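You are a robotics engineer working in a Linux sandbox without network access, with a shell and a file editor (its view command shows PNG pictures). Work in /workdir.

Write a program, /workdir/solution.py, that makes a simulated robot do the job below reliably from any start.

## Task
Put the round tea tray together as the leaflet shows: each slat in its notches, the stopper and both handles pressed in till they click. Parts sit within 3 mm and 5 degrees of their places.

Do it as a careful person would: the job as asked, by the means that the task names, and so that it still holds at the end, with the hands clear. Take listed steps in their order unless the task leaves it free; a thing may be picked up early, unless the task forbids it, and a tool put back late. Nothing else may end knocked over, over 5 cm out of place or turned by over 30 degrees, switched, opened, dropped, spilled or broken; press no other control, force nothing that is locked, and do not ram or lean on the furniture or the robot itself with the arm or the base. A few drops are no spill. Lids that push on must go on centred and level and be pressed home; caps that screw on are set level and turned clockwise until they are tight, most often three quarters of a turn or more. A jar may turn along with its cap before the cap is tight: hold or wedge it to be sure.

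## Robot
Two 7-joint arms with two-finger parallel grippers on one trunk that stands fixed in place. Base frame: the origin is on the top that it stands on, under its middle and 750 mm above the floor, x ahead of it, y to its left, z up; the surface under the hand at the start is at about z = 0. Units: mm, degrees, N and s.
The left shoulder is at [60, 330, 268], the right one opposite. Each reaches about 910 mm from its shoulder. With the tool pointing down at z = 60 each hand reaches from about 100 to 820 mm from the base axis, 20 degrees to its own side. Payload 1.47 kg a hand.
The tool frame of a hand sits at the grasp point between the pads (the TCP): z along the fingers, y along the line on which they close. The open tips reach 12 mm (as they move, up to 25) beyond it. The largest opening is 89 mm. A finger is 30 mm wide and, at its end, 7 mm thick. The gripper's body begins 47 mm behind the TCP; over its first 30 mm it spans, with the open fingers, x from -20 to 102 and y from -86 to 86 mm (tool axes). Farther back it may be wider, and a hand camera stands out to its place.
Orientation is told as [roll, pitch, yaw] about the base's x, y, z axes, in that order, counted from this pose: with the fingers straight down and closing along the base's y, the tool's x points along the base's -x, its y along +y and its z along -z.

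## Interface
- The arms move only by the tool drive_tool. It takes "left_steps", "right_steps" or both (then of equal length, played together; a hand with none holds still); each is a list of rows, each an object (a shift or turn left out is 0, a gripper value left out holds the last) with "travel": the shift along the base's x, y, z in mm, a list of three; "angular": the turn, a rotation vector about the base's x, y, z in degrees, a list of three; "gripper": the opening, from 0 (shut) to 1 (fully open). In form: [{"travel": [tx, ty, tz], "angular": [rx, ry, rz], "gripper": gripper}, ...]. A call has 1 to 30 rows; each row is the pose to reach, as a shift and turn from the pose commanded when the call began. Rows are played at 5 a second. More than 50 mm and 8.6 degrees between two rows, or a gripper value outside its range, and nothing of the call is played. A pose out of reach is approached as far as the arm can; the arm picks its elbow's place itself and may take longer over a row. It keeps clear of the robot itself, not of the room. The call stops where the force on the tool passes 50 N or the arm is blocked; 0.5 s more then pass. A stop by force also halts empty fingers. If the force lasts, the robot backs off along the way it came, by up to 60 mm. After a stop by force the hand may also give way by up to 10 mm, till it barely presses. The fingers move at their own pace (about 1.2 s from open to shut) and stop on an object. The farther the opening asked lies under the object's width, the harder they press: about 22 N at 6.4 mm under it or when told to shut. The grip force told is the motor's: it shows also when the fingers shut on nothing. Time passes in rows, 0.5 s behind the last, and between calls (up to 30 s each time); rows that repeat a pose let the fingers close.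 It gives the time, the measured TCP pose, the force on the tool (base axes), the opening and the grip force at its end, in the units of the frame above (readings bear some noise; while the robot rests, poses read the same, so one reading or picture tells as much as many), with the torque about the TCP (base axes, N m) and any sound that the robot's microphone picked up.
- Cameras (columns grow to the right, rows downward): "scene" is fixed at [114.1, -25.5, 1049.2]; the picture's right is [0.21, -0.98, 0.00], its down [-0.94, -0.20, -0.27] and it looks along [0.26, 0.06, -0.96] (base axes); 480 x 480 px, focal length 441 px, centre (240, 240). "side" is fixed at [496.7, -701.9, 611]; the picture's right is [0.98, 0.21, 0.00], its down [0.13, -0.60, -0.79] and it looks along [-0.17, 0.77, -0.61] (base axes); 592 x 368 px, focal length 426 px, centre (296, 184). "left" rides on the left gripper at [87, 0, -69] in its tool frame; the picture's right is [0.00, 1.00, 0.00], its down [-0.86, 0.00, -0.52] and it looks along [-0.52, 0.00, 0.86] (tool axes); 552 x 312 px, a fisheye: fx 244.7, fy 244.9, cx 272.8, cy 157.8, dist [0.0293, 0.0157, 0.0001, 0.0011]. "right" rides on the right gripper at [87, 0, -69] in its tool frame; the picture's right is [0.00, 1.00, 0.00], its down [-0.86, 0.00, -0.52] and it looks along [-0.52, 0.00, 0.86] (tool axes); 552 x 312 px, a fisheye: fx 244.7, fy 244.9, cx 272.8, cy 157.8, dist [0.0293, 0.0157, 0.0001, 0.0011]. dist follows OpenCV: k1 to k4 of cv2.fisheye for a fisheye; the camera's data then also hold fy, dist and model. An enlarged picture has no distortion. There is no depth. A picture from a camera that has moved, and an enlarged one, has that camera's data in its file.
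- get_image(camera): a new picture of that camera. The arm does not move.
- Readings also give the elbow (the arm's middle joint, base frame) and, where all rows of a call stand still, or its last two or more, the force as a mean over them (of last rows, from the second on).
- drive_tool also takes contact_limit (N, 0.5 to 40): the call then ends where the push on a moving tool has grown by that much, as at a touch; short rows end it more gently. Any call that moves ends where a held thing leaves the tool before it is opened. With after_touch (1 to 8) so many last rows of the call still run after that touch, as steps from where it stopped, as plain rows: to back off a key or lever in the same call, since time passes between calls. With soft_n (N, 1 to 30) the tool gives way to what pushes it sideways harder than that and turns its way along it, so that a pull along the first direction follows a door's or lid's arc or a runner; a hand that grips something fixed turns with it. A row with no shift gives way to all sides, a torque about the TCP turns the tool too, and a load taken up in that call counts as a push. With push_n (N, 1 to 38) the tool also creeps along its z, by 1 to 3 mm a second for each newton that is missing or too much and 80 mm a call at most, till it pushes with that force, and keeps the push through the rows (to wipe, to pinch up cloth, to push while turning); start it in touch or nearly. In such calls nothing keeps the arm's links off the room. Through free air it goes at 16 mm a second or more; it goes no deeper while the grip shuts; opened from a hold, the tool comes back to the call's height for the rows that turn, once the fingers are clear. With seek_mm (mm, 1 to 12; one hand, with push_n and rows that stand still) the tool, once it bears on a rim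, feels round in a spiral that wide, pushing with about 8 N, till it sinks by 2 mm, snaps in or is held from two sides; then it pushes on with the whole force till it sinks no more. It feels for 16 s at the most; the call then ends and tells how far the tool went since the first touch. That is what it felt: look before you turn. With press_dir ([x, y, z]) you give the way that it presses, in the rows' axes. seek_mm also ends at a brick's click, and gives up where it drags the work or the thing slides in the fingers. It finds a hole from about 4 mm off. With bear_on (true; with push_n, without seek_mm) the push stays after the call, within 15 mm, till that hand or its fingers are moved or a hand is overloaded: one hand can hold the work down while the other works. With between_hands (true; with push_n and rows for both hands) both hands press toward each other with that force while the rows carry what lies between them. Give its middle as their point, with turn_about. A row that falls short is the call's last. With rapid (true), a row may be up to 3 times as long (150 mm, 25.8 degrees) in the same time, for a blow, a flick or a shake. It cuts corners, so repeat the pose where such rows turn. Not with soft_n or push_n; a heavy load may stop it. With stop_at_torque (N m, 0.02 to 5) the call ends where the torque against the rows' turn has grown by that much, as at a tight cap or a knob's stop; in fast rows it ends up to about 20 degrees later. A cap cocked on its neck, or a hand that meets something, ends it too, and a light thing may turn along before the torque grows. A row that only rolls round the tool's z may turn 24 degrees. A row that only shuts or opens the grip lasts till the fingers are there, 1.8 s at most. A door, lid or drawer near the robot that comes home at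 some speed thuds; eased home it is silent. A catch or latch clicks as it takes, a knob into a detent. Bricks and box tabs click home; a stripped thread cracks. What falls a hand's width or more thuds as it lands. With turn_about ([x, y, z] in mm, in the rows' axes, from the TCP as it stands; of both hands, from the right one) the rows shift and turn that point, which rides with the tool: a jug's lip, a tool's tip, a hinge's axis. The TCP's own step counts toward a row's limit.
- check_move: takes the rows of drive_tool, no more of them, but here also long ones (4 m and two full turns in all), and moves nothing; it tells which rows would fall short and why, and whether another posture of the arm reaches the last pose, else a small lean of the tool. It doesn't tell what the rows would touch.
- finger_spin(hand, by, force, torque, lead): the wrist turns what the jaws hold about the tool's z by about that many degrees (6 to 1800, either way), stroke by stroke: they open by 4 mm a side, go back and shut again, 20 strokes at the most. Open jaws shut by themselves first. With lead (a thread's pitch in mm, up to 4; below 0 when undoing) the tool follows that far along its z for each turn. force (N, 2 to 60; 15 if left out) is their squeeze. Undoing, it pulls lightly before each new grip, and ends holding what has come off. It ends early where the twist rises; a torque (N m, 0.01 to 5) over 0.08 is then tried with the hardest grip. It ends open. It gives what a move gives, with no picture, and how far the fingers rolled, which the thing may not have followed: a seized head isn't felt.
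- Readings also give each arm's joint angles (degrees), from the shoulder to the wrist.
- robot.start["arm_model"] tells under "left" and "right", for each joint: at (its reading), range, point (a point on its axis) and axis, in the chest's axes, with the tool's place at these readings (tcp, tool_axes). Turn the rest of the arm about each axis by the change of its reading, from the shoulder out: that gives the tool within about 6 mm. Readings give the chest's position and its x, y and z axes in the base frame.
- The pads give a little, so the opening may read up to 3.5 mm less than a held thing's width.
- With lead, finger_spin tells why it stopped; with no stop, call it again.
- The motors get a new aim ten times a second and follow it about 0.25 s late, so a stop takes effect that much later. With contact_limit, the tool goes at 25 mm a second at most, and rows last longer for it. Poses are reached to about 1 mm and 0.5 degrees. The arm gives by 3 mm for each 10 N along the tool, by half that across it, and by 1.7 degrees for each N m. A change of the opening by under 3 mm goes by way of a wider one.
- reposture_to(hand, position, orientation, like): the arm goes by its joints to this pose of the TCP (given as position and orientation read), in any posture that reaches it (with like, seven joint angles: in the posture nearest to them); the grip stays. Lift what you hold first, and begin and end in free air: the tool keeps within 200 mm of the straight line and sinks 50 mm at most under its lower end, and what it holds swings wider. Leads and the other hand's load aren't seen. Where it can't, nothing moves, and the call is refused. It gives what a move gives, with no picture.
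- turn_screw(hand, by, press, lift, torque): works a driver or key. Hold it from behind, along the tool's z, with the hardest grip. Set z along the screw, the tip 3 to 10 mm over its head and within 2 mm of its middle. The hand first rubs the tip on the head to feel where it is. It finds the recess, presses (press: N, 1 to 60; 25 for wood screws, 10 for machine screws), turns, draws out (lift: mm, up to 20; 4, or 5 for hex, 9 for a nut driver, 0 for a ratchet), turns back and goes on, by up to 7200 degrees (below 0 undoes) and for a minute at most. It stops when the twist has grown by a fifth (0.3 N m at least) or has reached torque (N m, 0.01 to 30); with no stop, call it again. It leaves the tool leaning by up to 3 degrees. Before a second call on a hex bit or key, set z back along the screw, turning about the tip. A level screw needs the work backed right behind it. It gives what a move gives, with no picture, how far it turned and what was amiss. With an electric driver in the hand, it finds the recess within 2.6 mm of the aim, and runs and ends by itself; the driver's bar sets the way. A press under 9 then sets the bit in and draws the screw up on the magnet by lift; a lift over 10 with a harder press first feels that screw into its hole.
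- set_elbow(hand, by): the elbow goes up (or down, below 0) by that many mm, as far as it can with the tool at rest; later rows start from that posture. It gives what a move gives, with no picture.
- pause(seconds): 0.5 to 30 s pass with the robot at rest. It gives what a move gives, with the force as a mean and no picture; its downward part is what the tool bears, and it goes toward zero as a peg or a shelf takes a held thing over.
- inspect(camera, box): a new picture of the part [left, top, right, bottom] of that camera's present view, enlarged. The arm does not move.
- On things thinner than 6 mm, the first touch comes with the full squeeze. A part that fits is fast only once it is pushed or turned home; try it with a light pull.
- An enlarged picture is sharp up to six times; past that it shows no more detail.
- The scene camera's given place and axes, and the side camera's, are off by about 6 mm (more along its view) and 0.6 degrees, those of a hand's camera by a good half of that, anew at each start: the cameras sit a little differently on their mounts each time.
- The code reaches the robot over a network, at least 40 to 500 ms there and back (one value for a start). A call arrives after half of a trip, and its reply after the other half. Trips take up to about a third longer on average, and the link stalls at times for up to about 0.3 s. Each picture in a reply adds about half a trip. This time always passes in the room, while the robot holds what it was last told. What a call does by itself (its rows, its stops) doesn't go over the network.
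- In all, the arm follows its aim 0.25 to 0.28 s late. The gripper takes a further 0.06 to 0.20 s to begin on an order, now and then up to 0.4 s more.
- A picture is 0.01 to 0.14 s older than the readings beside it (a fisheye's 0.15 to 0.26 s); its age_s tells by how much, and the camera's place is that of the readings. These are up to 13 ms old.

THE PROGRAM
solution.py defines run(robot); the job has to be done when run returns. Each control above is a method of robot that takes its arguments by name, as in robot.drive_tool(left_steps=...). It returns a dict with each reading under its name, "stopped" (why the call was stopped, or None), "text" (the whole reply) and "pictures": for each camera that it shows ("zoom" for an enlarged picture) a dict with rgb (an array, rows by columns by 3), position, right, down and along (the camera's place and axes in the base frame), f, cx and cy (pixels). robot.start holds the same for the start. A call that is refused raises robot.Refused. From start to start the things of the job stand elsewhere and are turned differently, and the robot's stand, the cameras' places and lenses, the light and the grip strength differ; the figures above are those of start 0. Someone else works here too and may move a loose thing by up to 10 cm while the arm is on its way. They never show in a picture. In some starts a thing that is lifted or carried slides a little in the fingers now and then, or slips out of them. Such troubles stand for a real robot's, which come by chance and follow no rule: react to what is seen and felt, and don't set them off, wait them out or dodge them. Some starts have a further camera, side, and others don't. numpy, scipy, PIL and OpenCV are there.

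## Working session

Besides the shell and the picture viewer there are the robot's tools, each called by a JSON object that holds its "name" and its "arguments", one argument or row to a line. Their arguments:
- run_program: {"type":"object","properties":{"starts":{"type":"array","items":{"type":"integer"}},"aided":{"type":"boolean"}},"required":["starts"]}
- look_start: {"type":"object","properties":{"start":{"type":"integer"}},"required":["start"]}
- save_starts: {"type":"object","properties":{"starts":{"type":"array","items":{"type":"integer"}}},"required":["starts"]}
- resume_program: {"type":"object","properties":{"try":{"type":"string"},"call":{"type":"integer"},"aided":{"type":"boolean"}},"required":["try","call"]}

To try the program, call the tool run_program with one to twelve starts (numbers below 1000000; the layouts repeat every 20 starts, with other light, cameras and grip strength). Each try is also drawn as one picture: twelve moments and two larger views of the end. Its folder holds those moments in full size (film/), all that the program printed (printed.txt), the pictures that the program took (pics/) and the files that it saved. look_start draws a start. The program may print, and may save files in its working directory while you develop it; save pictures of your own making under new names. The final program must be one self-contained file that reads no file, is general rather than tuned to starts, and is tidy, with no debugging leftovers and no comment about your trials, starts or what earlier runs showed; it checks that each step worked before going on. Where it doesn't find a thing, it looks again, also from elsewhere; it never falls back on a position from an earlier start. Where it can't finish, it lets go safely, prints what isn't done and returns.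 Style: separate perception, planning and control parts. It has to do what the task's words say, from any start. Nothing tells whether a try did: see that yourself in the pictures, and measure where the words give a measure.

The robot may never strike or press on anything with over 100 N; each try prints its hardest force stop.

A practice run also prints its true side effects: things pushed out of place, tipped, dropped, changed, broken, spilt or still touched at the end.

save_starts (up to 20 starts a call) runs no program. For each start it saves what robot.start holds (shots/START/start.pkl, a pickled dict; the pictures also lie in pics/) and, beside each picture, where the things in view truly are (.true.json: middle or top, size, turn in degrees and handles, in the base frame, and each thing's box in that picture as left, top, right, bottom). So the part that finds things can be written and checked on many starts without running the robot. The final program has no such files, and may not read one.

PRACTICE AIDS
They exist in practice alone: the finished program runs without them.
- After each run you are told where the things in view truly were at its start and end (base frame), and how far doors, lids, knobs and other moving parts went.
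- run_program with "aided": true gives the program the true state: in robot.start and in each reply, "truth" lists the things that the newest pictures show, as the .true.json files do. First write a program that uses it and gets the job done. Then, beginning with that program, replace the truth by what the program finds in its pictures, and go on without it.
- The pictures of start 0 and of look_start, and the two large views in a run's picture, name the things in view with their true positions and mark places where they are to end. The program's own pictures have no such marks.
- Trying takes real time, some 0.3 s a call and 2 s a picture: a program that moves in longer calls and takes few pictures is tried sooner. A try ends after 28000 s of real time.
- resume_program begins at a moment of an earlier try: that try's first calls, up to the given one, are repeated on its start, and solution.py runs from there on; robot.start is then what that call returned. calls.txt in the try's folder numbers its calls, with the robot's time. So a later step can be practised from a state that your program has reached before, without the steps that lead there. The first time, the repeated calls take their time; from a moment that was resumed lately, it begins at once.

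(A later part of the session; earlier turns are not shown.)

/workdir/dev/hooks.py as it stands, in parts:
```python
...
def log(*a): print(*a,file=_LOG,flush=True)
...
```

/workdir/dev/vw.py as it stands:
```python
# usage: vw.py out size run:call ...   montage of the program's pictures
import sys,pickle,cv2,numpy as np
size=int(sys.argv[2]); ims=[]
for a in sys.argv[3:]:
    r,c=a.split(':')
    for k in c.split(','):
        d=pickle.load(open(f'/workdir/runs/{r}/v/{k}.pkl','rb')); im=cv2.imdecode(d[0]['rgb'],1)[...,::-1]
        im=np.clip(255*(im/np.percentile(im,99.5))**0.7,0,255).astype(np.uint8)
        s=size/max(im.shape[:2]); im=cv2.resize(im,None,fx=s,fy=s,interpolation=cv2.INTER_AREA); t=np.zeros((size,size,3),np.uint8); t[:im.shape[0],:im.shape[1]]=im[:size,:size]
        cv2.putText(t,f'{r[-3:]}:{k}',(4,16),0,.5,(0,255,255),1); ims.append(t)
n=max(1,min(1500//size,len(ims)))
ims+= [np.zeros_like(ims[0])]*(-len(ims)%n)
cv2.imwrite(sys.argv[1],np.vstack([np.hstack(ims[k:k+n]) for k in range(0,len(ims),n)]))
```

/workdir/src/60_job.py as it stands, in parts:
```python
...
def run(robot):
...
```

View /tmp/a.png

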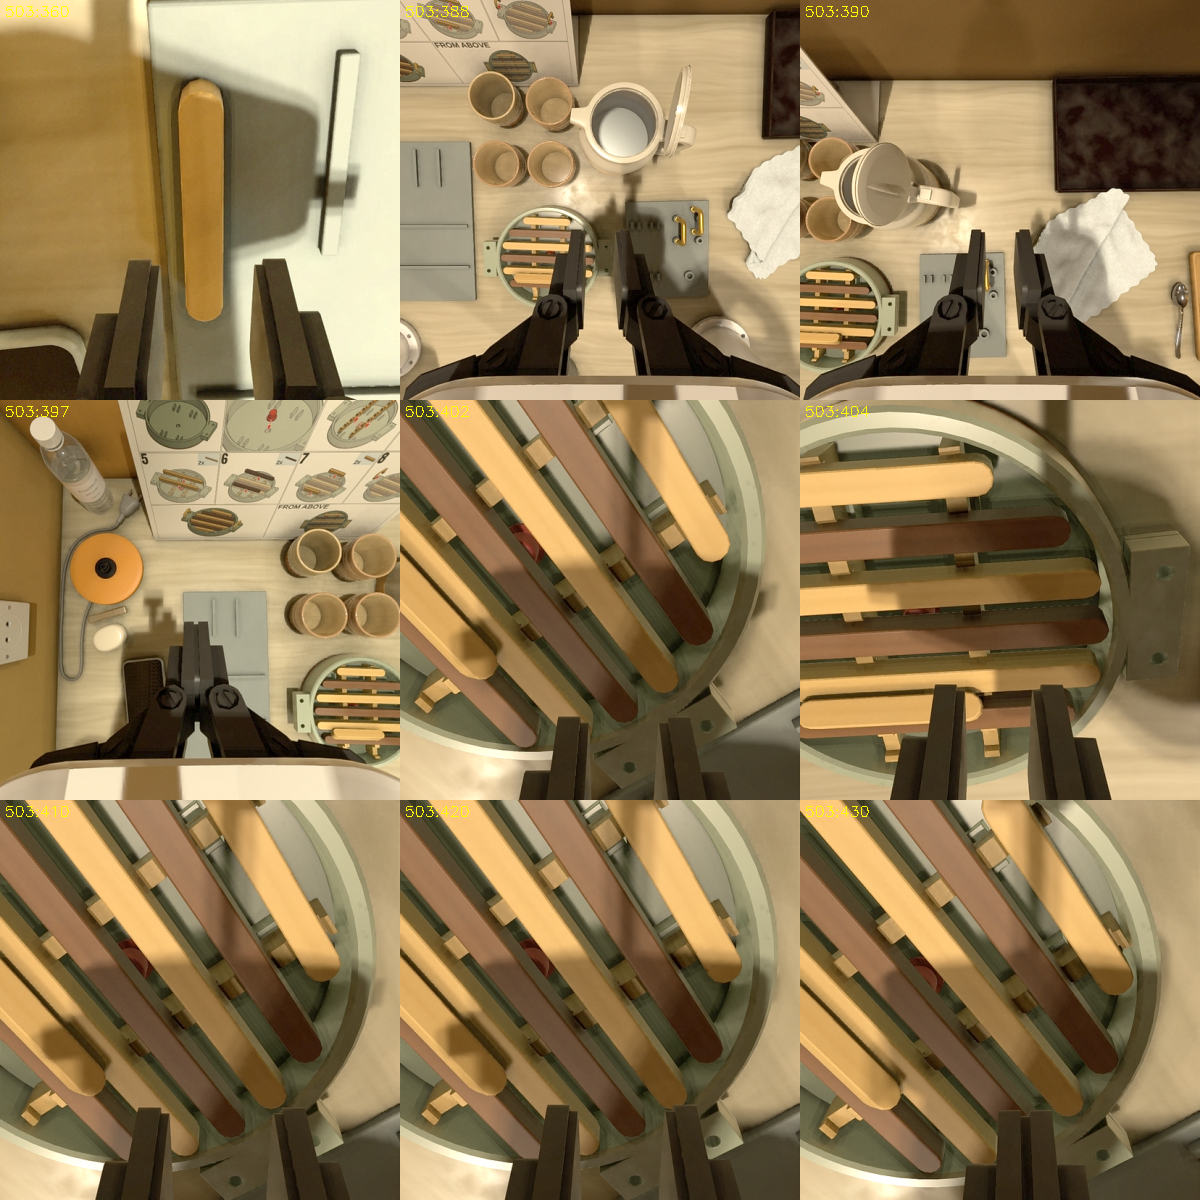

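```bash
cd /workdir && n=$(grep -n "slipped" runs/026_start507/log.txt | head -1 | cut -d: -f1); sed -n "$((n-16)),$((n+50))p" runs/026_start507/log.txt | grep -v "inspe" | cut -c1-200 | grep -v "repos.*o 0.[01] \|repos . .*o [12][0-9].* g 0"; echo; grep -n "== \|SETBACK\|left the tool" runs/026_start512/log.txt | awk -F: '$1>640' | grep -v "find_part\|recover\|SETBACK pick" | cut -c1-200 | head -60
```

```text
 measure_part [169, 171] long pale slat [183.5 311.2   6.9] yaw 82.4 pitch 0.3 roll 90.4 s 0.83 l 595 0.2s
== pick long pale slat[183.5 311.2   6.9]  long pale slat[23.  0. 35.] [real 612 cpu 18]
  #172 t=269 drive l (2, array([], dtype=float64), 0.27945173646330324)  -> [221.3, 272.5, 137.9] F [-0.6, -0.5, 0.3] o 24.9 g 0.1  
  #174 t=271 check l (5, array([-21.2,   3.2, -64.3]), '')  -> [206.6, 272.6, 94.0] F [0.5, -0.3, 0.2] o 24.9 g 0.1  {'every row is in reach': ''}
== grasp left T [185.9 275.5  29.4] yaw -97.6 pitch -0.3 roll 161.6 grip (14, 0.625, array([-35. ,  23.8,   0. ])) long pale slat[183.5 311.2   6.9]   [real 624 cpu 21]
 fit in grasp [175] long pale slat [183.  311.4   7. ] yaw 82.5 pitch 0.2 roll 90.4 s 0.74 l 554 from [183.5 311.2   6.9] yaw 82.4 pitch 0.3 roll 90.4
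 fit in grasp [169, 171, 175] long pale slat [183.3 311.3   6.9] yaw 82.4 pitch 0.2 roll 90.1 s 0.80 l 580 from [183.5 311.2   6.9] yaw 82.4 pitch 0.3 roll 90.4
  #176 t=276 drive l (7, array([-17. ,   2.6, -51.1]), '') {'contact_limit': 5} -> [188.4, 276.2, 42.5] F [0.8, -0.5, 0.3] o 24.9 g 0.0  
  #177 t=278 drive l (11, array([ -4.4,   0.7, -13.3]), '') {'contact_limit': 3} -> [187.0, 276.0, 32.4] F [0.1, 0.4, 0.2] o 24.9 g 0.0 row 10 : TOUCH 
  #178 t=280 drive l (2, array([], dtype=float64), 0.0)  -> [186.6, 276.1, 32.8] F [0.7, -0.7, 2.1] o 13.7 g 27.9  
  #179 t=281 drive l (8, array([0., 0., 9.]), '') {'contact_limit': 8} -> [186.0, 275.8, 33.4] F [-0.4, -0.4, -0.1] o 0.0 g 22.5 row 2 : TOUCH 
  #180 t=285 drive l (9, array([ 0.,  0., 63.]), '') {'contact_limit': 8} -> [186.1, 276.2, 97.1] F [-0.2, 0.6, 0.4] o 0.0 g 22.8  
  #181 t=286 drive l (2, array([], dtype=float64), 0.0)  -> [186.1, 276.2, 97.0] F [0.3, 0.6, 0.2] o 0.0 g 22.7  
   SETBACK grasp Dropped it slipped out of the fingers
   SETBACK pick Dropped it slipped out of the fingers
== recover  [real 645 cpu 21]
== find_part   [real 645 cpu 21]
== survey  [real 645 cpu 21]
 spot_parts [184, 186, 188, 191, 193, 195] long pale slat [176.1 307.9  15.5] yaw 70.4 pitch 1.8 roll 90.1 s 0.94 l 437 2.5s
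 spot_parts [184, 186, 188, 191, 193, 195] short dark slat [317.4 359.3  19.5] yaw 0.0 pitch 0.2 roll -1.0 s 0.86 l 535 2.5s
 spot_parts [184, 186, 188, 191, 193, 195] short dark slat [210.8 448.2   7.5] yaw 178.1 pitch -0.4 roll 89.2 s 0.83 l 567 2.5s
 spot_parts [184, 186, 188, 191, 193, 195] long pale slat [317.8 387.   20.7] yaw 0.3 pitch -0.6 roll -1.6 s 0.78 l 601 2.5s
 spot_parts [184, 186, 188, 191, 193, 195] short pale slat [520.  299.6  16. ] yaw 8.5 pitch -13.1 roll 1.8 s 0.93 l 434 2.5s
 spot_parts [184, 186, 188, 191, 193, 195] short pale slat [494.2 361.9  18.3] yaw 23.2 pitch -7.2 roll -0.2 s 0.71 l 437 2.5s
 spot_parts [184, 186, 188, 191, 193, 195] handle [ 221.8 -207.7    8. ] yaw -138.0 pitch -10.9 roll 93.5 s 0.79 l 298 2.5s
 spot_parts [184, 186, 188, 191, 193, 195] handle [ 391.3 -195.5   29.8] yaw 7.2 pitch 1.2 roll -1.5 s 0.63 l 277 2.5s
 measure_part [197, 199] long pale slat [172.2 313.2   7. ] yaw 71.7 pitch 0.4 roll 89.6 s 0.85 l 600 0.3s
== pick long pale slat[172.2 313.2   7. ]  long pale slat[23.  0. 35.] [real 699 cpu 25]
  #200 t=314 drive l (2, array([], dtype=float64), 0.28061643542388176)  -> [210.1, 266.6, 142.1] F [-0.2, 0.1, -0.3] o 24.7 g 0.1  
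  #202 t=316 check l (5, array([-24.8,  -9.1, -63.2]), '')  -> [215.0, 354.0, 96.6] F [-0.2, 0.1, -0.5] o 24.7 g 0.1  {'every row is in reach': ''}
== grasp left T [189.7 344.2  33.2] yaw 71.6 pitch -14.6 roll -162.4 grip (14, 1.1875, array([35.4, 26.9,  0. ])) long pale slat[172.2 313.2   7. ]   [real 708 cpu 26]
 fit in grasp [203] long pale slat [172.4 314.3   7.1] yaw 71.7 pitch 0.3 roll 89.6 s 0.88 l 517 from [172.2 313.2   7. ] yaw 71.7 pitch 0.4 roll 89.6
 fit in grasp [197, 199, 203] long pale slat [172.2 313.5   6.9] yaw 71.8 pitch 0.2 roll 89.9 s 0.85 l 569 from [172.2 313.2   7. ] yaw 71.7 pitch 0.4 roll 89.6
  #204 t=320 drive l (7, array([-19.8,  -6.9, -50.4]), '') {'contact_limit': 5} -> [195.1, 346.3, 47.3] F [0.5, -0.5, -0.5] o 24.7 g 0.2  
  #205 t=323 drive l (11, array([ -5.1,  -1.9, -12.9]), '') {'contact_limit': 3} -> [190.1, 343.9, 33.1] F [1.1, 0.9, 0.3] o 24.7 g 0.2  
  #206 t=325 drive l (2, array([], dtype=float64), 0.0)  -> [190.2, 344.0, 33.3] F [0.1, 1.1, 1.0] o 15.3 g 28.2  
  #207 t=327 drive l (8, array([0., 0., 9.]), '') {'contact_limit': 8} -> [190.0, 344.3, 42.6] F [0.6, 0.0, 0.0] o 14.8 g 27.7  
  #208 t=330 drive l (8, array([ 0.,  0., 55.]), '') {'contact_limit': 8} -> [188.9, 344.8, 98.7] F [1.0, 0.3, -0.7] o 14.8 g 27.4  
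== line_up left long pale slat[23.  0. 35.] [real 731 cpu 26]
== pass_over left long pale slat[23.  0. 35.] [real 731 cpu 26]
  #209 t=332 drive r (2, array([], dtype=float64), 0.24719101123595505)  -> [309.6, -329.9, 338.1] F [-0.7, -0.4, -0.3] o 22.5 g 0.1  
  #210 t=334 repos l   -> [317.3, 74.8, 154.8] F [-0.1, -0.7, 0.1] o 14.8 g 27.9  

643:== pick handle[ 352.6 -198.6   10.6]  handle[  0.  106.1  55.3] [real 1263 cpu 32]
648:== grasp right T [ 359.8 -205.4   31.9] yaw -77.2 pitch -8.7 roll 166.2 grip (50, 1.25, array([ 0. , 21.8,  8.8])) handle[ 352.6 -198.6   10.6]   [real 1271 cpu 33]
655:  #402 t=764 drive r (10, array([ 0.,  0., 64.]), '') {'contact_limit': 8} -> [360.3, -205.3, 86.7] F [-0.2, 0.8, -0.1] o 0.0 g 20.6 row 9 : the held thing left the tool 
656:      TEXT right joints allow a turn about the tool's z of: [90.0, -260.0] | stopped in row 9 (right hand): the held thing left the tool; the commanded pose is now the measured one
658:   SETBACK grasp Dropped it slipped out of the fingers
662:== survey  [real 1290 cpu 33]
685:== pick handle[ 349.9 -204.5   10.6]  handle[  0.  106.1  55.3] [real 1341 cpu 36]
690:== grasp right T [ 356.9 -206.8   33.3] yaw 105.7 pitch 18.8 roll -165.1 grip (50, 1.0, array([ 0. , 23.4,  4.9])) handle[ 349.9 -204.5   10.6]   [real 1351 cpu 36]
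698:== line_up right handle[  0.  106.1  55.3] [real 1372 cpu 36]
699:== pass_over right handle[  0.  106.1  55.3] [real 1372 cpu 36]
707:== examine right  [real 1402 cpu 37]
720:== examine left  [real 1445 cpu 37]
731:== insert left handle[  0.  106.1  55.3] [246.7 156.1  79.7] yaw -0.2 pitch 0.3 roll -179.6 [real 1466 cpu 38]
741:== confirm left handle[  0.  106.1  55.3] [real 1496 cpu 38]
743:== find_tub left   [real 1498 cpu 38]
750:== fill handle[   0.  -106.1   55.3] [real 1507 cpu 38]
759:== pick handle[ 153.9 -308.7   21.8]  handle[   0.  -106.1   55.3] [real 1524 cpu 39]
760:== drag handle[ 153.9 -308.7   21.8]  [real 1525 cpu 40]
761:== slide handle[ 153.9 -308.7   21.8]   [real 1525 cpu 40]
762:== slide handle[ 153.9 -308.7   21.8]   [real 1525 cpu 40]
763:== slide handle[ 153.9 -308.7   21.8]   [real 1525 cpu 40]
764:== slide handle[ 153.9 -308.7   21.8]   [real 1525 cpu 40]
765:== slide handle[ 153.9 -308.7   21.8]   [real 1525 cpu 40]
775:== pick handle[ 154.1 -308.7   21.9]  handle[   0.  -106.1   55.3] [real 1539 cpu 41]
779:== grasp right T [ 176.4 -320.7   48.5] yaw -43.6 pitch -15.6 roll 160.8 grip (8, 4.5625, array([-24.4,   0. ,  27.7])) handle[ 154.1 -308.7   21.9]   [real 1548 cpu 43]
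790:   SETBACK grasp Setback it is caught on something
802:== survey  [real 1593 cpu 44]
824:== survey  [real 1643 cpu 46]
845:== pick handle[ 160.6 -306.     5.7]  handle[   0.  -106.1   55.3] [real 1686 cpu 48]
850:== grasp right T [ 176.9 -292.6   31.1] yaw -48.3 pitch -22.2 roll 170.5 grip (8, 4.21, array([-0.8, 25.6, 17.5])) handle[ 160.6 -306.     5.7]   [real 1699 cpu 50]
857:  #541 t=1017 drive r (10, array([ 0.,  0., 64.]), '') {'contact_limit': 8} -> [176.1, -293.1, 94.3] F [0.6, 0.7, -0.7] o 0.0 g 20.7 row 10 : the held thing left the tool 
858:      TEXT right joints allow a turn about the tool's z of: [80.0, -200.0] | stopped in row 10 (right hand): the held thing left the tool; the commanded pose is now the measured one
860:   SETBACK grasp Dropped it slipped out of the fingers
864:== survey  [real 1723 cpu 50]
885:== pick handle[ 159.7 -341.1    5.6]  handle[   0.  -106.1   55.3] [real 1769 cpu 52]
889:== grasp right T [ 184.4 -338.    30.5] yaw -95.3 pitch 39.6 roll 161.5 grip (8, 7.0, array([ 6.3, 25.8, 17.5])) handle[ 159.7 -341.1    5.6]   [real 1780 cpu 53]
896:  #568 t=1067 drive r (10, array([ 0.,  0., 64.]), '') {'contact_limit': 8} -> [184.8, -338.9, 80.2] F [0.9, -1.0, -0.2] o 0.1 g 22.3 row 8 : the held thing left the tool 
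897:      TEXT right joints allow a turn about the tool's z of: [40.0, -330.0] | stopped in row 8 (right hand): the held thing left the tool; the commanded pose is now the measured one
899:   SETBACK grasp Dropped it slipped out of the fingers
906:== survey  [real 1807 cpu 53]
927:== pick handle[ 152.2 -312.8    5.6]  handle[   0.  -106.1   55.3] [real 1848 cpu 55]
928:== drag handle[ 152.2 -312.8    5.6]  [real 1849 cpu 56]
929:== slide handle[ 152.2 -312.8    5.6]   [real 1849 cpu 56]
930:== slide handle[ 152.2 -312.8    5.6]   [real 1849 cpu 56]
931:== slide handle[ 152.2 -312.8    5.6]   [real 1849 cpu 56]
932:== slide handle[ 152.2 -312.8    5.6]   [real 1849 cpu 56]
933:== slide handle[ 152.2 -312.8    5.6]   [real 1849 cpu 56]
934:== slide handle[ 152.2 -312.8    5.6]   [real 1849 cpu 56]
935:== slide handle[ 152.2 -312.8    5.6]   [real 1849 cpu 56]
936:== slide handle[ 152.2 -312.8    5.6]   [real 1849 cpu 56]
945:== pick handle[ 152.4 -312.9    5.6]  handle[   0.  -106.1   55.3] [real 1859 cpu 57]
946:== drag handle[ 152.4 -312.9    5.6]  [real 1860 cpu 57]
947:== slide handle[ 152.4 -312.9    5.6]   [real 1860 cpu 57]
948:== slide handle[ 152.4 -312.9    5.6]   [real 1860 cpu 57]
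949:== slide handle[ 152.4 -312.9    5.6]   [real 1860 cpu 57]
950:== slide handle[ 152.4 -312.9    5.6]   [real 1860 cpu 57]
951:== slide handle[ 152.4 -312.9    5.6]   [real 1860 cpu 57]
952:== slide handle[ 152.4 -312.9    5.6]   [real 1860 cpu 57]
953:== slide handle[ 152.4 -312.9    5.6]   [real 1860 cpu 57]
954:== slide handle[ 152.4 -312.9    5.6]   [real 1860 cpu 57]
```

```bash
cd /workdir && sed -n '643,657p;759,801p;845,858p;885,897p;927,944p' runs/026_start512/log.txt | grep -v "inspe\|== slide" | cut -c1-210; python dev/vw.py /tmp/a.png 400 026_start512:$(grep -h "fit in grasp \[[0-9]*\] handle\|measure_part.*handle" runs/026_start512/log.txt | sed 's/[^[]*\[\([0-9]*\).*/\1/' | head -12 | paste -sd,)
```

```text
== pick handle[ 352.6 -198.6   10.6]  handle[  0.  106.1  55.3] [real 1263 cpu 32]
  #394 t=747 drive r (2, array([], dtype=float64), 0.6146067415730337)  -> [372.2, -212.2, 104.8] F [0.4, 0.1, -0.6] o 55.0 g 0.1  
  #395 t=749 repos r   -> [395.6, -298.3, 167.5] F [-0.2, 0.0, 0.6] o 55.0 g 0.0  
  #396 t=751 repos r   -> [377.5, -211.4, 94.8] F [-0.6, 0.4, -1.1] o 55.0 g 0.1  
  #397 t=751 check r (5, array([-17.5,   5.9, -63.3]), '')  -> [377.5, -211.4, 94.8] F [-0.6, 0.4, -1.1] o 55.0 g 0.1  {'every row is in reach': ''}
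== grasp right T [ 359.8 -205.4   31.9] yaw -77.2 pitch -8.7 roll 166.2 grip (50, 1.25, array([ 0. , 21.8,  8.8])) handle[ 352.6 -198.6   10.6]   [real 1271 cpu 33]
 fit in grasp [398] handle [ 353.3 -199.5   10.4] yaw 14.8 pitch -13.4 roll 88.6 s 0.80 l 232 from [ 352.6 -198.6   10.6] yaw 15.0 pitch -13.7 roll 88.9
 fit in grasp [391, 393, 398] handle [ 352.8 -198.8    9.8] yaw 14.9 pitch -13.6 roll 88.7 s 0.75 l 242 from [ 352.6 -198.6   10.6] yaw 15.0 pitch -13.7 roll 88.9
  #399 t=755 drive r (7, array([-13.7,   4.5, -49.9]), '') {'contact_limit': 5} -> [365.2, -207.4, 45.5] F [-1.0, 0.0, 0.9] o 55.0 g 0.1  
  #400 t=758 drive r (11, array([ -3.7,   1.3, -13.4]), '') {'contact_limit': 3} -> [359.4, -205.1, 32.6] F [-0.5, -0.1, 0.4] o 55.0 g 0.1  
  #401 t=760 drive r (2, array([], dtype=float64), 0.0)  -> [359.7, -205.2, 32.9] F [0.4, -0.5, 0.8] o 50.5 g 27.5  
  #402 t=764 drive r (10, array([ 0.,  0., 64.]), '') {'contact_limit': 8} -> [360.3, -205.3, 86.7] F [-0.2, 0.8, -0.1] o 0.0 g 20.6 row 9 : the held thing left the tool 
      TEXT right joints allow a turn about the tool's z of: [90.0, -260.0] | stopped in row 9 (right hand): the held thing left the tool; the commanded pose is now the measured one
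  #403 t=765 drive r (2, array([], dtype=float64), 0.0)  -> [360.2, -205.3, 86.6] F [0.2, 0.0, -0.1] o 0.0 g 20.5  
== pick handle[ 153.9 -308.7   21.8]  handle[   0.  -106.1   55.3] [real 1524 cpu 39]
== drag handle[ 153.9 -308.7   21.8]  [real 1525 cpu 40]
   SETBACK pick Setback it lay too close to something to be gripped
== recover  [real 1525 cpu 40]
== find_part   [real 1525 cpu 40]
  #473 t=898 repos r   -> [177.7, -303.4, 116.1] F [0.2, -0.2, -0.5] o 59.1 g 0.0  
  #475 t=901 repos r   -> [173.6, -319.0, 320.5] F [0.8, -0.7, -0.2] o 59.1 g 0.0  
  #476 t=903 repos r   -> [175.0, -319.4, 116.6] F [0.3, -0.7, -0.2] o 59.1 g 0.0  
 measure_part [474, 477] handle [ 154.1 -308.7   21.9] yaw 136.7 pitch 0.6 roll 1.2 s 0.76 l 203 0.6s
== pick handle[ 154.1 -308.7   21.9]  handle[   0.  -106.1   55.3] [real 1539 cpu 41]
  #478 t=908 drive r (2, array([], dtype=float64), 0.18369300629805796)  -> [175.2, -319.5, 116.7] F [0.7, 0.0, 0.0] o 16.9 g 0.0  
  #479 t=910 repos r   -> [198.1, -317.1, 96.3] F [0.8, 0.5, 0.2] o 16.9 g 0.0  
  #480 t=910 check r (4, array([-21.2,  -3.2, -47. ]), '')  -> [198.1, -317.1, 96.3] F [0.8, 0.5, 0.2] o 16.9 g 0.0  {'every row is in reach': ''}
== grasp right T [ 176.4 -320.7   48.5] yaw -43.6 pitch -15.6 roll 160.8 grip (8, 4.5625, array([-24.4,   0. ,  27.7])) handle[ 154.1 -308.7   21.9]   [real 1548 cpu 43]
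 fit in grasp [481] handle [ 153.7 -308.3   21.9] yaw 136.8 pitch 0.7 roll 0.7 s 0.76 l 200 from [ 154.1 -308.7   21.9] yaw 136.7 pitch 0.6 roll 1.2
 fit in grasp [474, 477, 481] handle [ 154.2 -308.6   22. ] yaw 136.8 pitch 0.6 roll 0.8 s 0.76 l 202 from [ 154.1 -308.7   21.9] yaw 136.7 pitch 0.6 roll 1.2
  #482 t=914 drive r (5, array([-15.4,  -2.3, -34.2]), '') {'contact_limit': 5} -> [182.6, -319.3, 62.4] F [0.0, 0.4, 0.4] o 16.9 g 0.1  
  #483 t=917 drive r (11, array([ -5.8,  -0.9, -12.7]), '') {'contact_limit': 3} -> [176.4, -321.0, 49.2] F [0.1, -0.8, 0.2] o 16.9 g 0.0  
  #484 t=919 drive r (2, array([], dtype=float64), 0.0)  -> [176.4, -321.0, 49.1] F [-0.4, 0.3, -1.1] o 8.6 g 27.6  
  #485 t=921 drive r (9, array([ 0. ,  0. , 63.9]), '') {'contact_limit': 8} -> [177.7, -320.2, 69.3] F [2.8, 1.6, -1.3] o 8.6 g 27.3 row 4 : TOUCH 
  #486 t=923 drive r (8, array([  0. ,   0. , -20.7]), '') {'contact_limit': 4} -> [176.1, -320.7, 50.1] F [-0.7, 0.2, 0.3] o 8.6 g 28.3 row 8 : TOUCH 
  #487 t=925 drive r (2, array([], dtype=float64), 0.19775280898876407)  -> [176.3, -320.7, 50.1] F [0.4, -0.3, 0.1] o 17.3 g 0.0  
  #488 t=927 drive r (6, array([10.3,  1.6, 22.7]), '') {'contact_limit': 6} -> [186.4, -318.4, 73.1] F [-1.4, 0.0, -0.2] o 17.3 g 0.1  
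   SETBACK grasp Setback it is caught on something
   SETBACK pick Setback it is caught on something
== recover  [real 1574 cpu 43]
  #489 t=928 drive r (2, array([], dtype=float64), 0.23595505617977527)  -> [186.2, -318.5, 73.0] F [-0.6, -0.6, -0.3] o 21.4 g 0.0  
  #490 t=932 drive r (9, array([24.7,  3.8, 54.6]), '') {'contact_limit': 8} -> [211.4, -315.4, 128.6] F [-0.2, -0.7, -0.1] o 21.4 g 0.1  
  #491 t=933 drive r (2, array([0., 0., 1.]), '') {'contact_limit': 8} -> [211.3, -315.4, 128.5] F [-0.5, 0.3, 0.2] o 21.4 g 0.0  
== find_part   [real 1582 cpu 43]
  #492 t=935 repos r   -> [174.5, -307.7, 119.0] F [0.1, -0.7, 0.1] o 21.4 g 0.0  
  #494 t=938 repos r   -> [193.1, -335.3, 109.5] F [1.1, 0.2, 0.4] o 21.4 g 0.1  
 measure_part [493, 495] None 0.5s
== pick handle[ 160.6 -306.     5.7]  handle[   0.  -106.1   55.3] [real 1686 cpu 48]
  #533 t=998 drive r (2, array([], dtype=float64), 0.19101123595505617)  -> [174.0, -286.7, 96.9] F [0.1, -0.5, 0.7] o 17.0 g 0.1  
  #534 t=1001 repos r   -> [171.0, -319.2, 320.3] F [-0.4, -1.4, -0.7] o 17.0 g 0.0  
  #535 t=1003 repos r   -> [203.0, -303.7, 95.0] F [0.4, -0.1, -1.1] o 17.0 g 0.0  
  #536 t=1003 check r (5, array([-25.9,  11.8, -63.7]), '')  -> [203.0, -303.7, 95.0] F [0.4, -0.1, -1.1] o 17.0 g 0.0  {'every row is in reach': ''}
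== grasp right T [ 176.9 -292.6   31.1] yaw -48.3 pitch -22.2 roll 170.5 grip (8, 4.21, array([-0.8, 25.6, 17.5])) handle[ 160.6 -306.     5.7]   [real 1699 cpu 50]
 fit in grasp [537] handle [ 159.9 -306.7    5.3] yaw 130.9 pitch 0.4 roll 90.9 s 0.69 l 242 from [ 160.6 -306.     5.7] yaw 131.5 pitch 0.2 roll 89.6
 fit in grasp [530, 532, 537] handle [ 160.  -306.5    4.9] yaw 131.2 pitch 0.4 roll 91.2 s 0.65 l 240 from [ 160.6 -306.     5.7] yaw 131.5 pitch 0.2 roll 89.6
  #538 t=1008 drive r (7, array([-21.4,   8.9, -51.2]), '') {'contact_limit': 5} -> [181.3, -295.3, 43.5] F [0.0, 0.0, -0.4] o 17.0 g 0.0  
  #539 t=1011 drive r (11, array([ -5.2,   2.4, -12.8]), '') {'contact_limit': 3} -> [176.9, -292.6, 30.9] F [0.4, 0.2, 1.7] o 17.0 g 0.5  
  #540 t=1013 drive r (2, array([], dtype=float64), 0.0)  -> [176.8, -292.6, 30.9] F [-0.8, 0.0, -0.1] o 8.3 g 28.4  
  #541 t=1017 drive r (10, array([ 0.,  0., 64.]), '') {'contact_limit': 8} -> [176.1, -293.1, 94.3] F [0.6, 0.7, -0.7] o 0.0 g 20.7 row 10 : the held thing left the tool 
      TEXT right joints allow a turn about the tool's z of: [80.0, -200.0] | stopped in row 10 (right hand): the held thing left the tool; the commanded pose is now the measured one
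== pick handle[ 159.7 -341.1    5.6]  handle[   0.  -106.1   55.3] [real 1769 cpu 52]
  #561 t=1050 drive r (2, array([], dtype=float64), 0.14269662921348314)  -> [183.6, -351.0, 110.3] F [-0.7, -0.2, 0.5] o 12.5 g 0.1  
  #562 t=1053 repos r   -> [217.2, -287.1, 95.3] F [0.2, 0.1, -0.9] o 12.5 g 0.1  
  #563 t=1053 check r (6, array([-33. , -50.9, -64.8]), '')  -> [217.2, -287.1, 95.3] F [0.2, 0.1, -0.9] o 12.5 g 0.1  {'every row is in reach': ''}
== grasp right T [ 184.4 -338.    30.5] yaw -95.3 pitch 39.6 roll 161.5 grip (8, 7.0, array([ 6.3, 25.8, 17.5])) handle[ 159.7 -341.1    5.6]   [real 1780 cpu 53]
 fit in grasp [564] handle [ 159.8 -340.7    5.5] yaw 84.8 pitch 0.2 roll 90.0 s 0.76 l 248 from [ 159.7 -341.1    5.6] yaw 84.4 pitch 0.4 roll 90.4
 fit in grasp [558, 560, 564] handle [ 159.6 -341.     5.1] yaw 84.6 pitch 0.3 roll 90.2 s 0.75 l 244 from [ 159.7 -341.1    5.6] yaw 84.4 pitch 0.4 roll 90.4
  #565 t=1058 drive r (9, array([-27.8, -42.7, -54.6]), '') {'contact_limit': 5} -> [189.9, -329.0, 40.8] F [0.4, -0.6, -0.5] o 12.5 g 0.0  
  #566 t=1062 drive r (11, array([ -5.2,  -8. , -10.2]), '') {'contact_limit': 3} -> [184.5, -338.0, 30.9] F [0.1, 1.0, 0.8] o 12.5 g 0.0  
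  #567 t=1063 drive r (2, array([], dtype=float64), 0.0)  -> [184.5, -337.8, 31.3] F [-0.3, -0.2, 2.4] o 8.4 g 27.9  
  #568 t=1067 drive r (10, array([ 0.,  0., 64.]), '') {'contact_limit': 8} -> [184.8, -338.9, 80.2] F [0.9, -1.0, -0.2] o 0.1 g 22.3 row 8 : the held thing left the tool 
      TEXT right joints allow a turn about the tool's z of: [40.0, -330.0] | stopped in row 8 (right hand): the held thing left the tool; the commanded pose is now the measured one
== pick handle[ 152.2 -312.8    5.6]  handle[   0.  -106.1   55.3] [real 1848 cpu 55]
== drag handle[ 152.2 -312.8    5.6]  [real 1849 cpu 56]
   SETBACK pick Setback it lay too close to something to be gripped
== recover  [real 1849 cpu 56]
== find_part   [real 1849 cpu 56]
  #591 t=1102 repos r   -> [175.8, -308.6, 100.0] F [0.5, 0.5, -0.1] o 4.1 g 0.0  
  #593 t=1105 repos r   -> [200.3, -340.4, 134.9] F [-0.1, 0.6, 0.3] o 4.1 g 0.1  
 measure_part [592, 594] handle [ 152.4 -312.9    5.6] yaw 42.8 pitch -0.8 roll 90.8 s 0.72 l 242 0.6s
```

View /tmp/a.png

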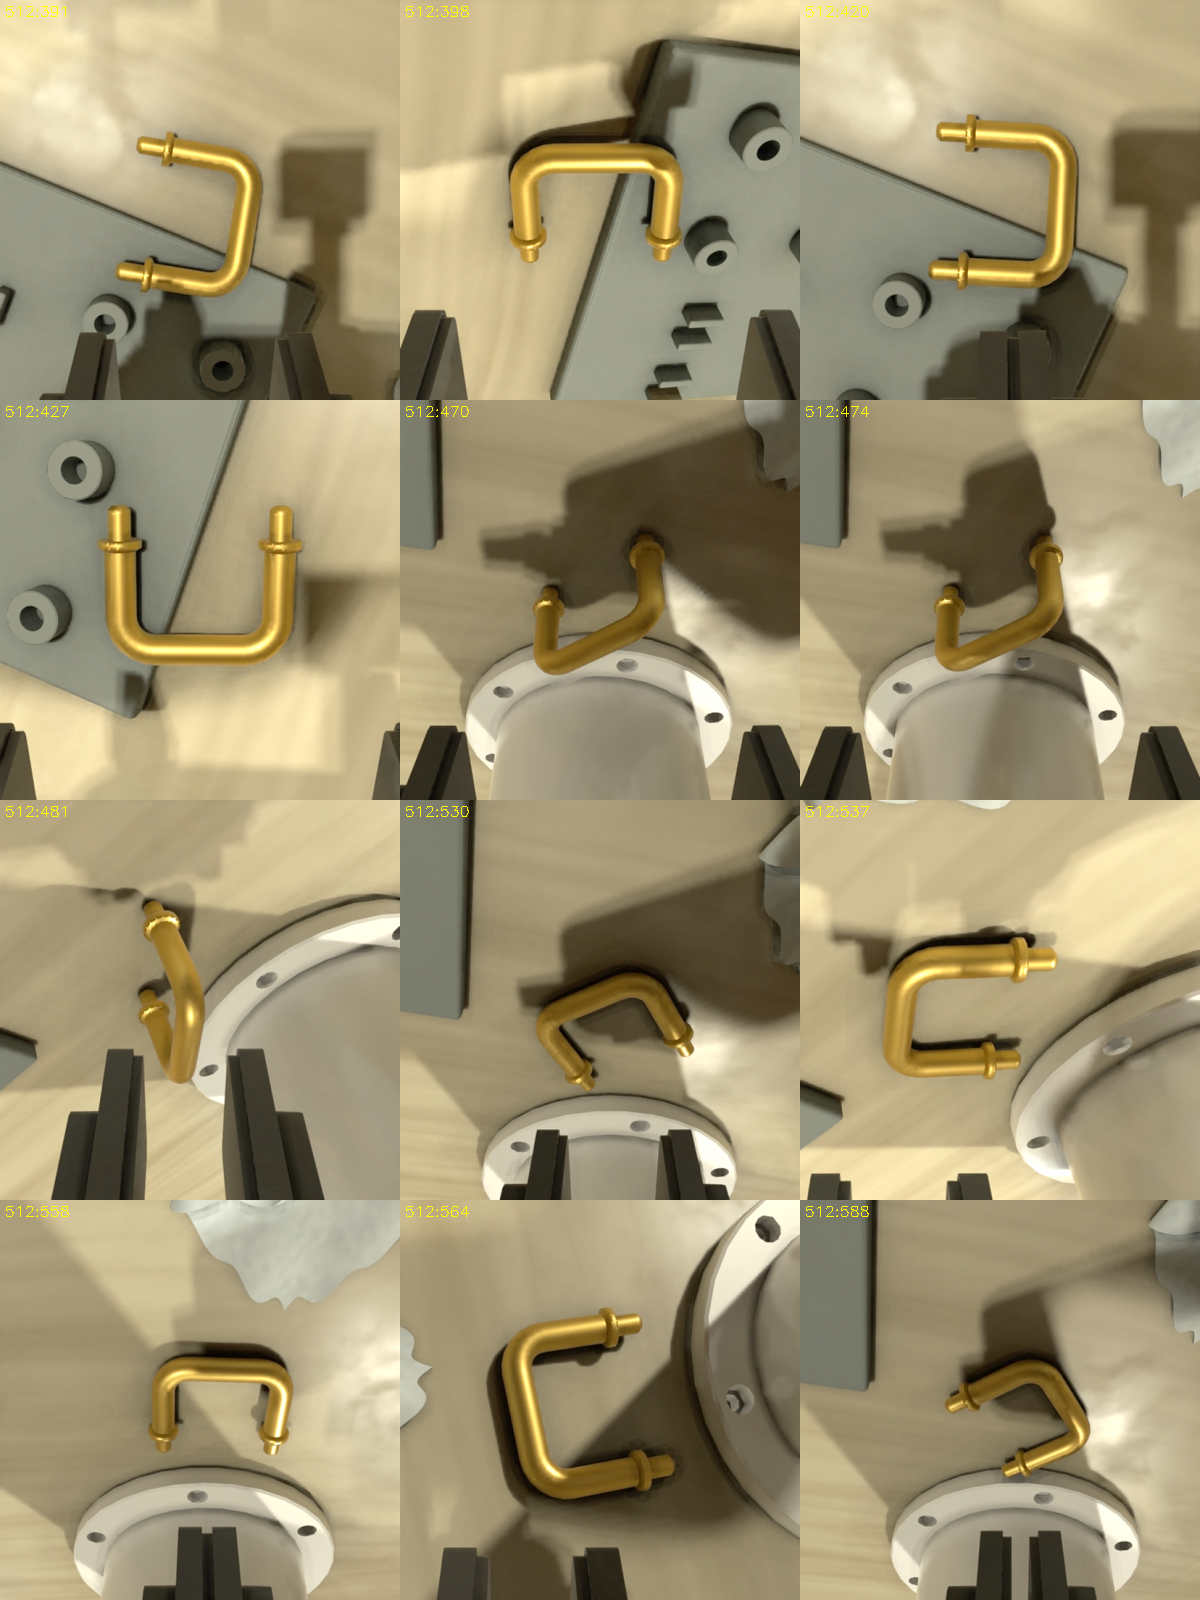

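```bash
cd /workdir && cat > dev/t_grips.py <<'EOF'
import glob,re,sys,collections
rows=[]
for fn in sorted(glob.glob('/workdir/runs/02[1-9]_*/log.txt')+glob.glob('/workdir/runs/0[3-9]*/log.txt')):
    L=open(fn).read().split('\n'); run=fn.split('/')[3]
    if len(sys.argv)>2 and run[:3]<sys.argv[2]: continue
    for i,l in enumerate(L):
        m=re.match(r'== grasp (\w+) T \[(.*?)\] yaw (\S+) pitch (\S+) roll (\S+) grip \((\d+), ([\d.]+), array\(\[(.*?)\]\)\) ([a-z ]+)\[(.*?)\]',l)
        if not m or sys.argv[1] not in m.group(9): continue
        out='ok'; z=''; o=''; fit=''; F=''
        for k in range(i+1,min(i+120,len(L))):
            if L[k].startswith(' fit in grasp') and not z: fit=re.search(r'\] yaw \S+ pitch (\S+) roll (\S+)',L[k]).groups()
            if "array([], dtype=float64), 0.0)" in L[k] and not z:
                z=float(re.search(r'-> \[.*?, .*?, (.*?)\]',L[k]).group(1))-float(m.group(2).split()[2]); z='%+.1f'%z; o=re.search(r' o (\S+)',L[k]).group(1); F=re.search(r' F \[.*?, .*?, (.*?)\]',L[k]).group(1)
            if 'SETBACK' in L[k]: out=L[k].strip()[8:60]; break
            if L[k].startswith(('== confirm','== grasp')): break
        rows.append((int(m.group(6)),m.group(8).replace(' ',''),run[:3]+'_'+run[9:],'z',m.group(10).split()[2],'part p/r',*fit,'tool p/r',m.group(4),m.group(5),'dz',z,'F',F,'o',o,out))
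for r in sorted(rows,key=lambda r:(r[0],abs(float(r[1].split(',')[2])))):
    if not(len(sys.argv)>3 and r[-1]=='ok') and not (sys.argv[1]=='handle' and r[0]==8 and r[1].split(',')[1] in('0.','-0.') and r[-1]=='ok'): print(*r)
print(len(rows))
EOF
python dev/t_grips.py handle | cut -c1-190
```

```text
8 -1.5,26.,17.5 021_302 z 11.4 part p/r -10.5 80.9 tool p/r -19.2 -170.2 dz -0.1 F 0.4 o 8.3 pass_over Misheld it cannot be fitted from this grip
8 6.3,25.8,17.5 021_314 z 5.2 part p/r 0.2 92.2 tool p/r 39.3 176.8 dz -0.1 F -0.3 o 7.8 pass_over Misheld it cannot be fitted from this grip
8 -1.5,26.,17.5 023_402 z 11.6 part p/r -10.9 80.6 tool p/r -18.8 -170.0 dz -0.1 F -1.3 o 7.9 pass_over Misheld it cannot be fitted from this grip
8 -0.8,25.6,17.5 023_408 z 11.8 part p/r -10.7 80.0 tool p/r -11.0 -169.6 dz +0.7 F -0.1 o 7.9 ok
8 -0.8,25.6,17.5 023_412 z 9.5 part p/r -14.2 88.3 tool p/r 8.7 -166.7 dz +1.7 F 0.2 o 8.4 pass_over Misheld it cannot be fitted from this grip
8 -1.5,26.,17.5 023_415 z 9. part p/r -7.8 96.9 tool p/r -22.2 171.9 dz +0.3 F -0.6 o 7.8 pass_over Misheld it cannot be fitted from this grip
8 -0.8,25.6,17.5 023_416 z 15.4 part p/r -28.7 91.4 tool p/r -6.2 -178.4 dz +0.3 F -0.6 o 7.8 ok
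8 -1.5,26.,17.5 026_502 z 11.7 part p/r -10.9 80.3 tool p/r -18.8 -169.6 dz -0.2 F 0.0 o 7.8 pass_over Misheld it cannot be fitted from this grip
8 -0.8,25.6,17.5 026_508 z 11.6 part p/r -11.0 80.8 tool p/r -10.8 -170.9 dz -0.3 F -1.3 o 8.0 pass_over Misheld it cannot be fitted from this grip
8 -0.8,25.6,17.5 026_512 z 5.7 part p/r 0.4 91.2 tool p/r -22.2 170.5 dz -0.2 F -0.1 o 8.3 grasp Dropped it slipped out of the fingers
8 6.3,25.8,17.5 026_512 z 5.6 part p/r 0.3 90.2 tool p/r 39.6 161.5 dz +0.8 F 2.4 o 8.4 grasp Dropped it slipped out of the fingers
8 -0.8,25.6,17.5 026_514 z 11.8 part p/r -3.9 90.9 tool p/r -18.4 178.4 dz +0.8 F -0.2 o 8.0 pass_over Misheld it cannot be fitted from this grip
8 -8.,0.,24.6 026_508 z 22.4 part p/r 0.5 -0.2 tool p/r -0.5 -179.6 dz -0.4 F 0.3 o 8.6 insert Setback it met something above its place
8 -17.4,0.,27.7 023_412 z 22. part p/r 0.3 0.6 tool p/r -15.3 161.2 dz  F  o  grasp Setback the fingers met something on the way d
8 -24.4,0.,27.7 026_512 z 21.9 part p/r 0.6 0.8 tool p/r -15.6 160.8 dz +0.6 F -1.1 o 8.6 grasp Setback it is caught on something
8 -9.5,0.,29. 021_301 z 21.7 part p/r 0.3 0.2 tool p/r -30.5 179.4 dz +0.2 F -0.6 o 8.2 examine Setback the left hand was held up
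8 -9.5,0.,29. 021_304 z 22.2 part p/r 0.5 0.0 tool p/r -30.6 179.8 dz -0.1 F -0.1 o 7.9 examine Setback the left hand was held up
8 -9.5,0.,29. 021_312 z 21.8 part p/r 0.7 1.0 tool p/r 30.7 -160.8 dz  F  o  grasp Setback the fingers met something on the way d
8 -18.5,0.,29. 023_402 z 15.4 part p/r -11.1 67.1 tool p/r -2.4 134.6 dz  F  o  grasp Setback the fingers met something on the way d
8 -21.4,0.,29. 023_412 z 21.8 part p/r 0.1 0.3 tool p/r -36.5 179.0 dz  F  o  grasp Setback the fingers met something on the way d
8 -21.4,0.,29. 023_412 z 22. part p/r -0.1 0.1 tool p/r -36.2 179.2 dz  F  o  grasp Setback the fingers met something on the way d
8 -18.5,0.,29. 023_412 z 22.1 part p/r 0.2 0.4 tool p/r 30.2 -169.2 dz  F  o  grasp Setback the fingers met something on the way d
8 -21.4,0.,29. 023_412 z 21.9 part p/r -0.1 0.2 tool p/r -36.2 179.1 dz  F  o  grasp Setback the fingers met something on the way d
8 -18.5,0.,29. 023_412 z 22. part p/r 0.2 0.4 tool p/r 30.1 -169.2 dz  F  o  grasp Setback the fingers met something on the way d
8 -18.5,0.,29. 026_502 z 15.4 part p/r -11.2 67.3 tool p/r -2.3 134.6 dz  F  o  grasp Setback the fingers met something on the way d
50 0.,21.8,4.8 021_302 z 15.2 part p/r -11.1 68.1 tool p/r -13.7 -168.9 dz -0.5 F 2.1 o 50.9 ok
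50 0.,21.8,4.8 023_402 z 15.4 part p/r -11.0 67.4 tool p/r -14.2 -168.7 dz -0.8 F -0.2 o 51.4 ok
50 0.,21.8,4.8 026_502 z 15.2 part p/r -10.9 67.7 tool p/r -14.0 -169.0 dz -0.4 F 0.3 o 51.2 ok
50 0.,21.8,4.8 026_507 z 8.5 part p/r -10.9 93.0 tool p/r 12.9 -169.5 dz +1.1 F -0.3 o 50.4 ok
50 0.,21.8,4.8 026_519 z 7.1 part p/r -0.4 84.5 tool p/r -5.1 179.0 dz +0.5 F -0.3 o 50.5 ok
50 0.,23.4,4.9 021_312 z 10.6 part p/r -13.5 88.8 tool p/r 18.2 -165.7 dz +0.3 F 3.3 o 49.9 ok
50 0.,23.4,4.9 026_512 z 10.6 part p/r -14.1 89.9 tool p/r 18.8 -165.1 dz +0.4 F 0.6 o 50.3 ok
50 0.,19.4,5. 021_314 z 5.8 part p/r 0.9 90.2 tool p/r -0.1 179.3 dz +0.5 F -0.1 o 50.5 ok
50 0.,19.4,5. 023_402 z 5.8 part p/r 0.6 95.4 tool p/r 5.2 179.0 dz +0.3 F -0.3 o 50.4 ok
50 0.,19.4,5. 023_415 z 5.9 part p/r -0.7 94.2 tool p/r 1.4 -178.3 dz +0.1 F 0.9 o 50.6 ok
50 0.,19.4,5. 026_502 z 5.9 part p/r 0.5 96.2 tool p/r 6.0 179.4 dz +0.3 F -0.4 o 50.6 ok
50 0.,19.4,5. 026_508 z 5.9 part p/r 0.8 90.0 tool p/r -0.6 -178.6 dz +0.2 F -0.8 o 50.4 ok
50 0.,23.4,5.1 021_314 z 12.1 part p/r -3.8 91.6 tool p/r -18.3 -176.3 dz  F  o  grasp Setback the fingers met something on the way d
50 0.,23.4,5.1 021_314 z 5.2 part p/r 1.0 90.8 tool p/r 17.5 -179.6 dz  F  o  grasp Setback the fingers met something on the way d
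50 0.,23.4,5.1 023_414 z 12.7 part p/r -3.7 91.1 tool p/r -18.8 -176.2 dz  F  o  grasp Setback the fingers met something on the way d
50 0.,23.4,5.1 023_414 z 9.4 part p/r -11.3 90.8 tool p/r -18.8 -168.2 dz +0.3 F 0.3 o 50.3 ok
50 0.,23.4,5.1 026_514 z 12. part p/r -3.8 91.2 tool p/r -18.7 -176.1 dz +2.6 F 5.6 o 53.4 grasp Setback the fingers did not close on it as the
50 0.,23.4,5.1 026_514 z 12.1 part p/r -3.7 91.4 tool p/r -18.6 -176.1 dz +2.4 F 5.2 o 53.1 grasp Setback the fingers did not close on it as the
50 0.,23.4,5.1 026_514 z 12.1 part p/r -3.5 91.3 tool p/r -18.7 -176.3 dz +2.5 F 8.8 o 53.3 grasp Setback the fingers did not close on it as the
50 0.,23.4,5.1 026_514 z 12.1 part p/r -2.7 92.1 tool p/r -17.9 -177.2 dz +7.7 F 20.0 o 41.2 grasp Setback the fingers did not close on it as the
50 0.,23.4,5.1 026_514 z 12.1 part p/r -3.8 91.6 tool p/r -18.3 -176.1 dz +2.0 F 5.0 o 53.7 grasp Setback the fingers did not close on it as the
50 0.,23.4,5.1 026_514 z 12. part p/r -3.7 91.3 tool p/r -18.7 -176.2 dz  F  o  grasp Setback the fingers met something on the way d
50 0.,21.8,5.2 021_314 z 5.7 part p/r 0.5 95.1 tool p/r -5.4 178.9 dz +0.8 F 0.4 o 50.6 ok
50 0.,21.8,5.2 023_417 z 10. part p/r -0.7 103.0 tool p/r -4.0 178.9 dz +1.2 F -0.7 o 49.9 ok
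50 0.,21.8,5.2 026_505 z 10.2 part p/r -11.1 88.3 tool p/r -12.4 -169.1 dz +0.0 F 0.5 o 50.5 ok
50 0.,21.8,5.2 026_517 z 9.9 part p/r -1.0 103.2 tool p/r -3.9 178.9 dz +0.9 F -0.6 o 50.4 ok
50 0.,21.8,8.8 026_512 z 10.6 part p/r -13.6 88.7 tool p/r -8.7 166.2 dz +1.0 F 0.8 o 50.5 grasp Dropped it slipped out of the fingers
50 0.,0.5,21.2 023_418 z 22.4 part p/r -0.1 -0.7 tool p/r -30.3 -179.3 dz +1.3 F 1.1 o 50.2 ok
53 0.,21.3,-13.7 021_314 z 11.8 part p/r -3.4 91.6 tool p/r -8.5 -176.5 dz +2.2 F 3.8 o 51.4 grasp Dropped it slipped out of the fingers
53 0.,21.3,-13.7 021_314 z 11.1 part p/r -11.3 83.3 tool p/r 15.8 168.9 dz +1.3 F 0.2 o 51.5 pass_over Misheld it cannot be fitted from this grip
53 0.,21.3,-13.7 023_414 z 12.1 part p/r -3.4 91.3 tool p/r -8.8 -176.6 dz +2.0 F 3.6 o 51.6 grasp Dropped it slipped out of the fingers
53 0.,21.3,-13.7 026_519 z 9.1 part p/r -1.1 105.0 tool p/r 4.2 -178.4 dz +1.7 F 0.8 o 0.0 grasp Setback the fingers did not close on it as the
53 0.,18.9,-14. 021_302 z 5.7 part p/r -0.1 89.3 tool p/r 0.3 -179.8 dz +0.0 F 0.6 o 53.0 ok
53 0.,18.9,-14. 023_414 z 5.6 part p/r 0.9 93.2 tool p/r 0.3 179.6 dz +0.5 F 0.5 o 53.0 ok
53 0.,18.9,-14. 026_514 z 5.6 part p/r 0.9 92.9 tool p/r 0.2 179.7 dz -0.1 F -0.2 o 52.7 ok
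53 0.,18.9,-14. 026_514 z 5.7 part p/r -0.3 89.3 tool p/r 0.4 179.8 dz +0.0 F -0.8 o 52.9 ok
53 0.,21.3,-14.3 026_519 z 7.3 part p/r 0.1 85.8 tool p/r 4.4 -178.9 dz +8.0 F 12.1 o 0.0 grasp Setback the fingers did not close on it as the
53 0.,21.3,-14.3 026_519 z 7. part p/r 0.0 87.7 tool p/r 5.5 -179.0 dz +8.5 F 1.6 o 0.0 grasp Setback the fingers did not close on it as the
92
```

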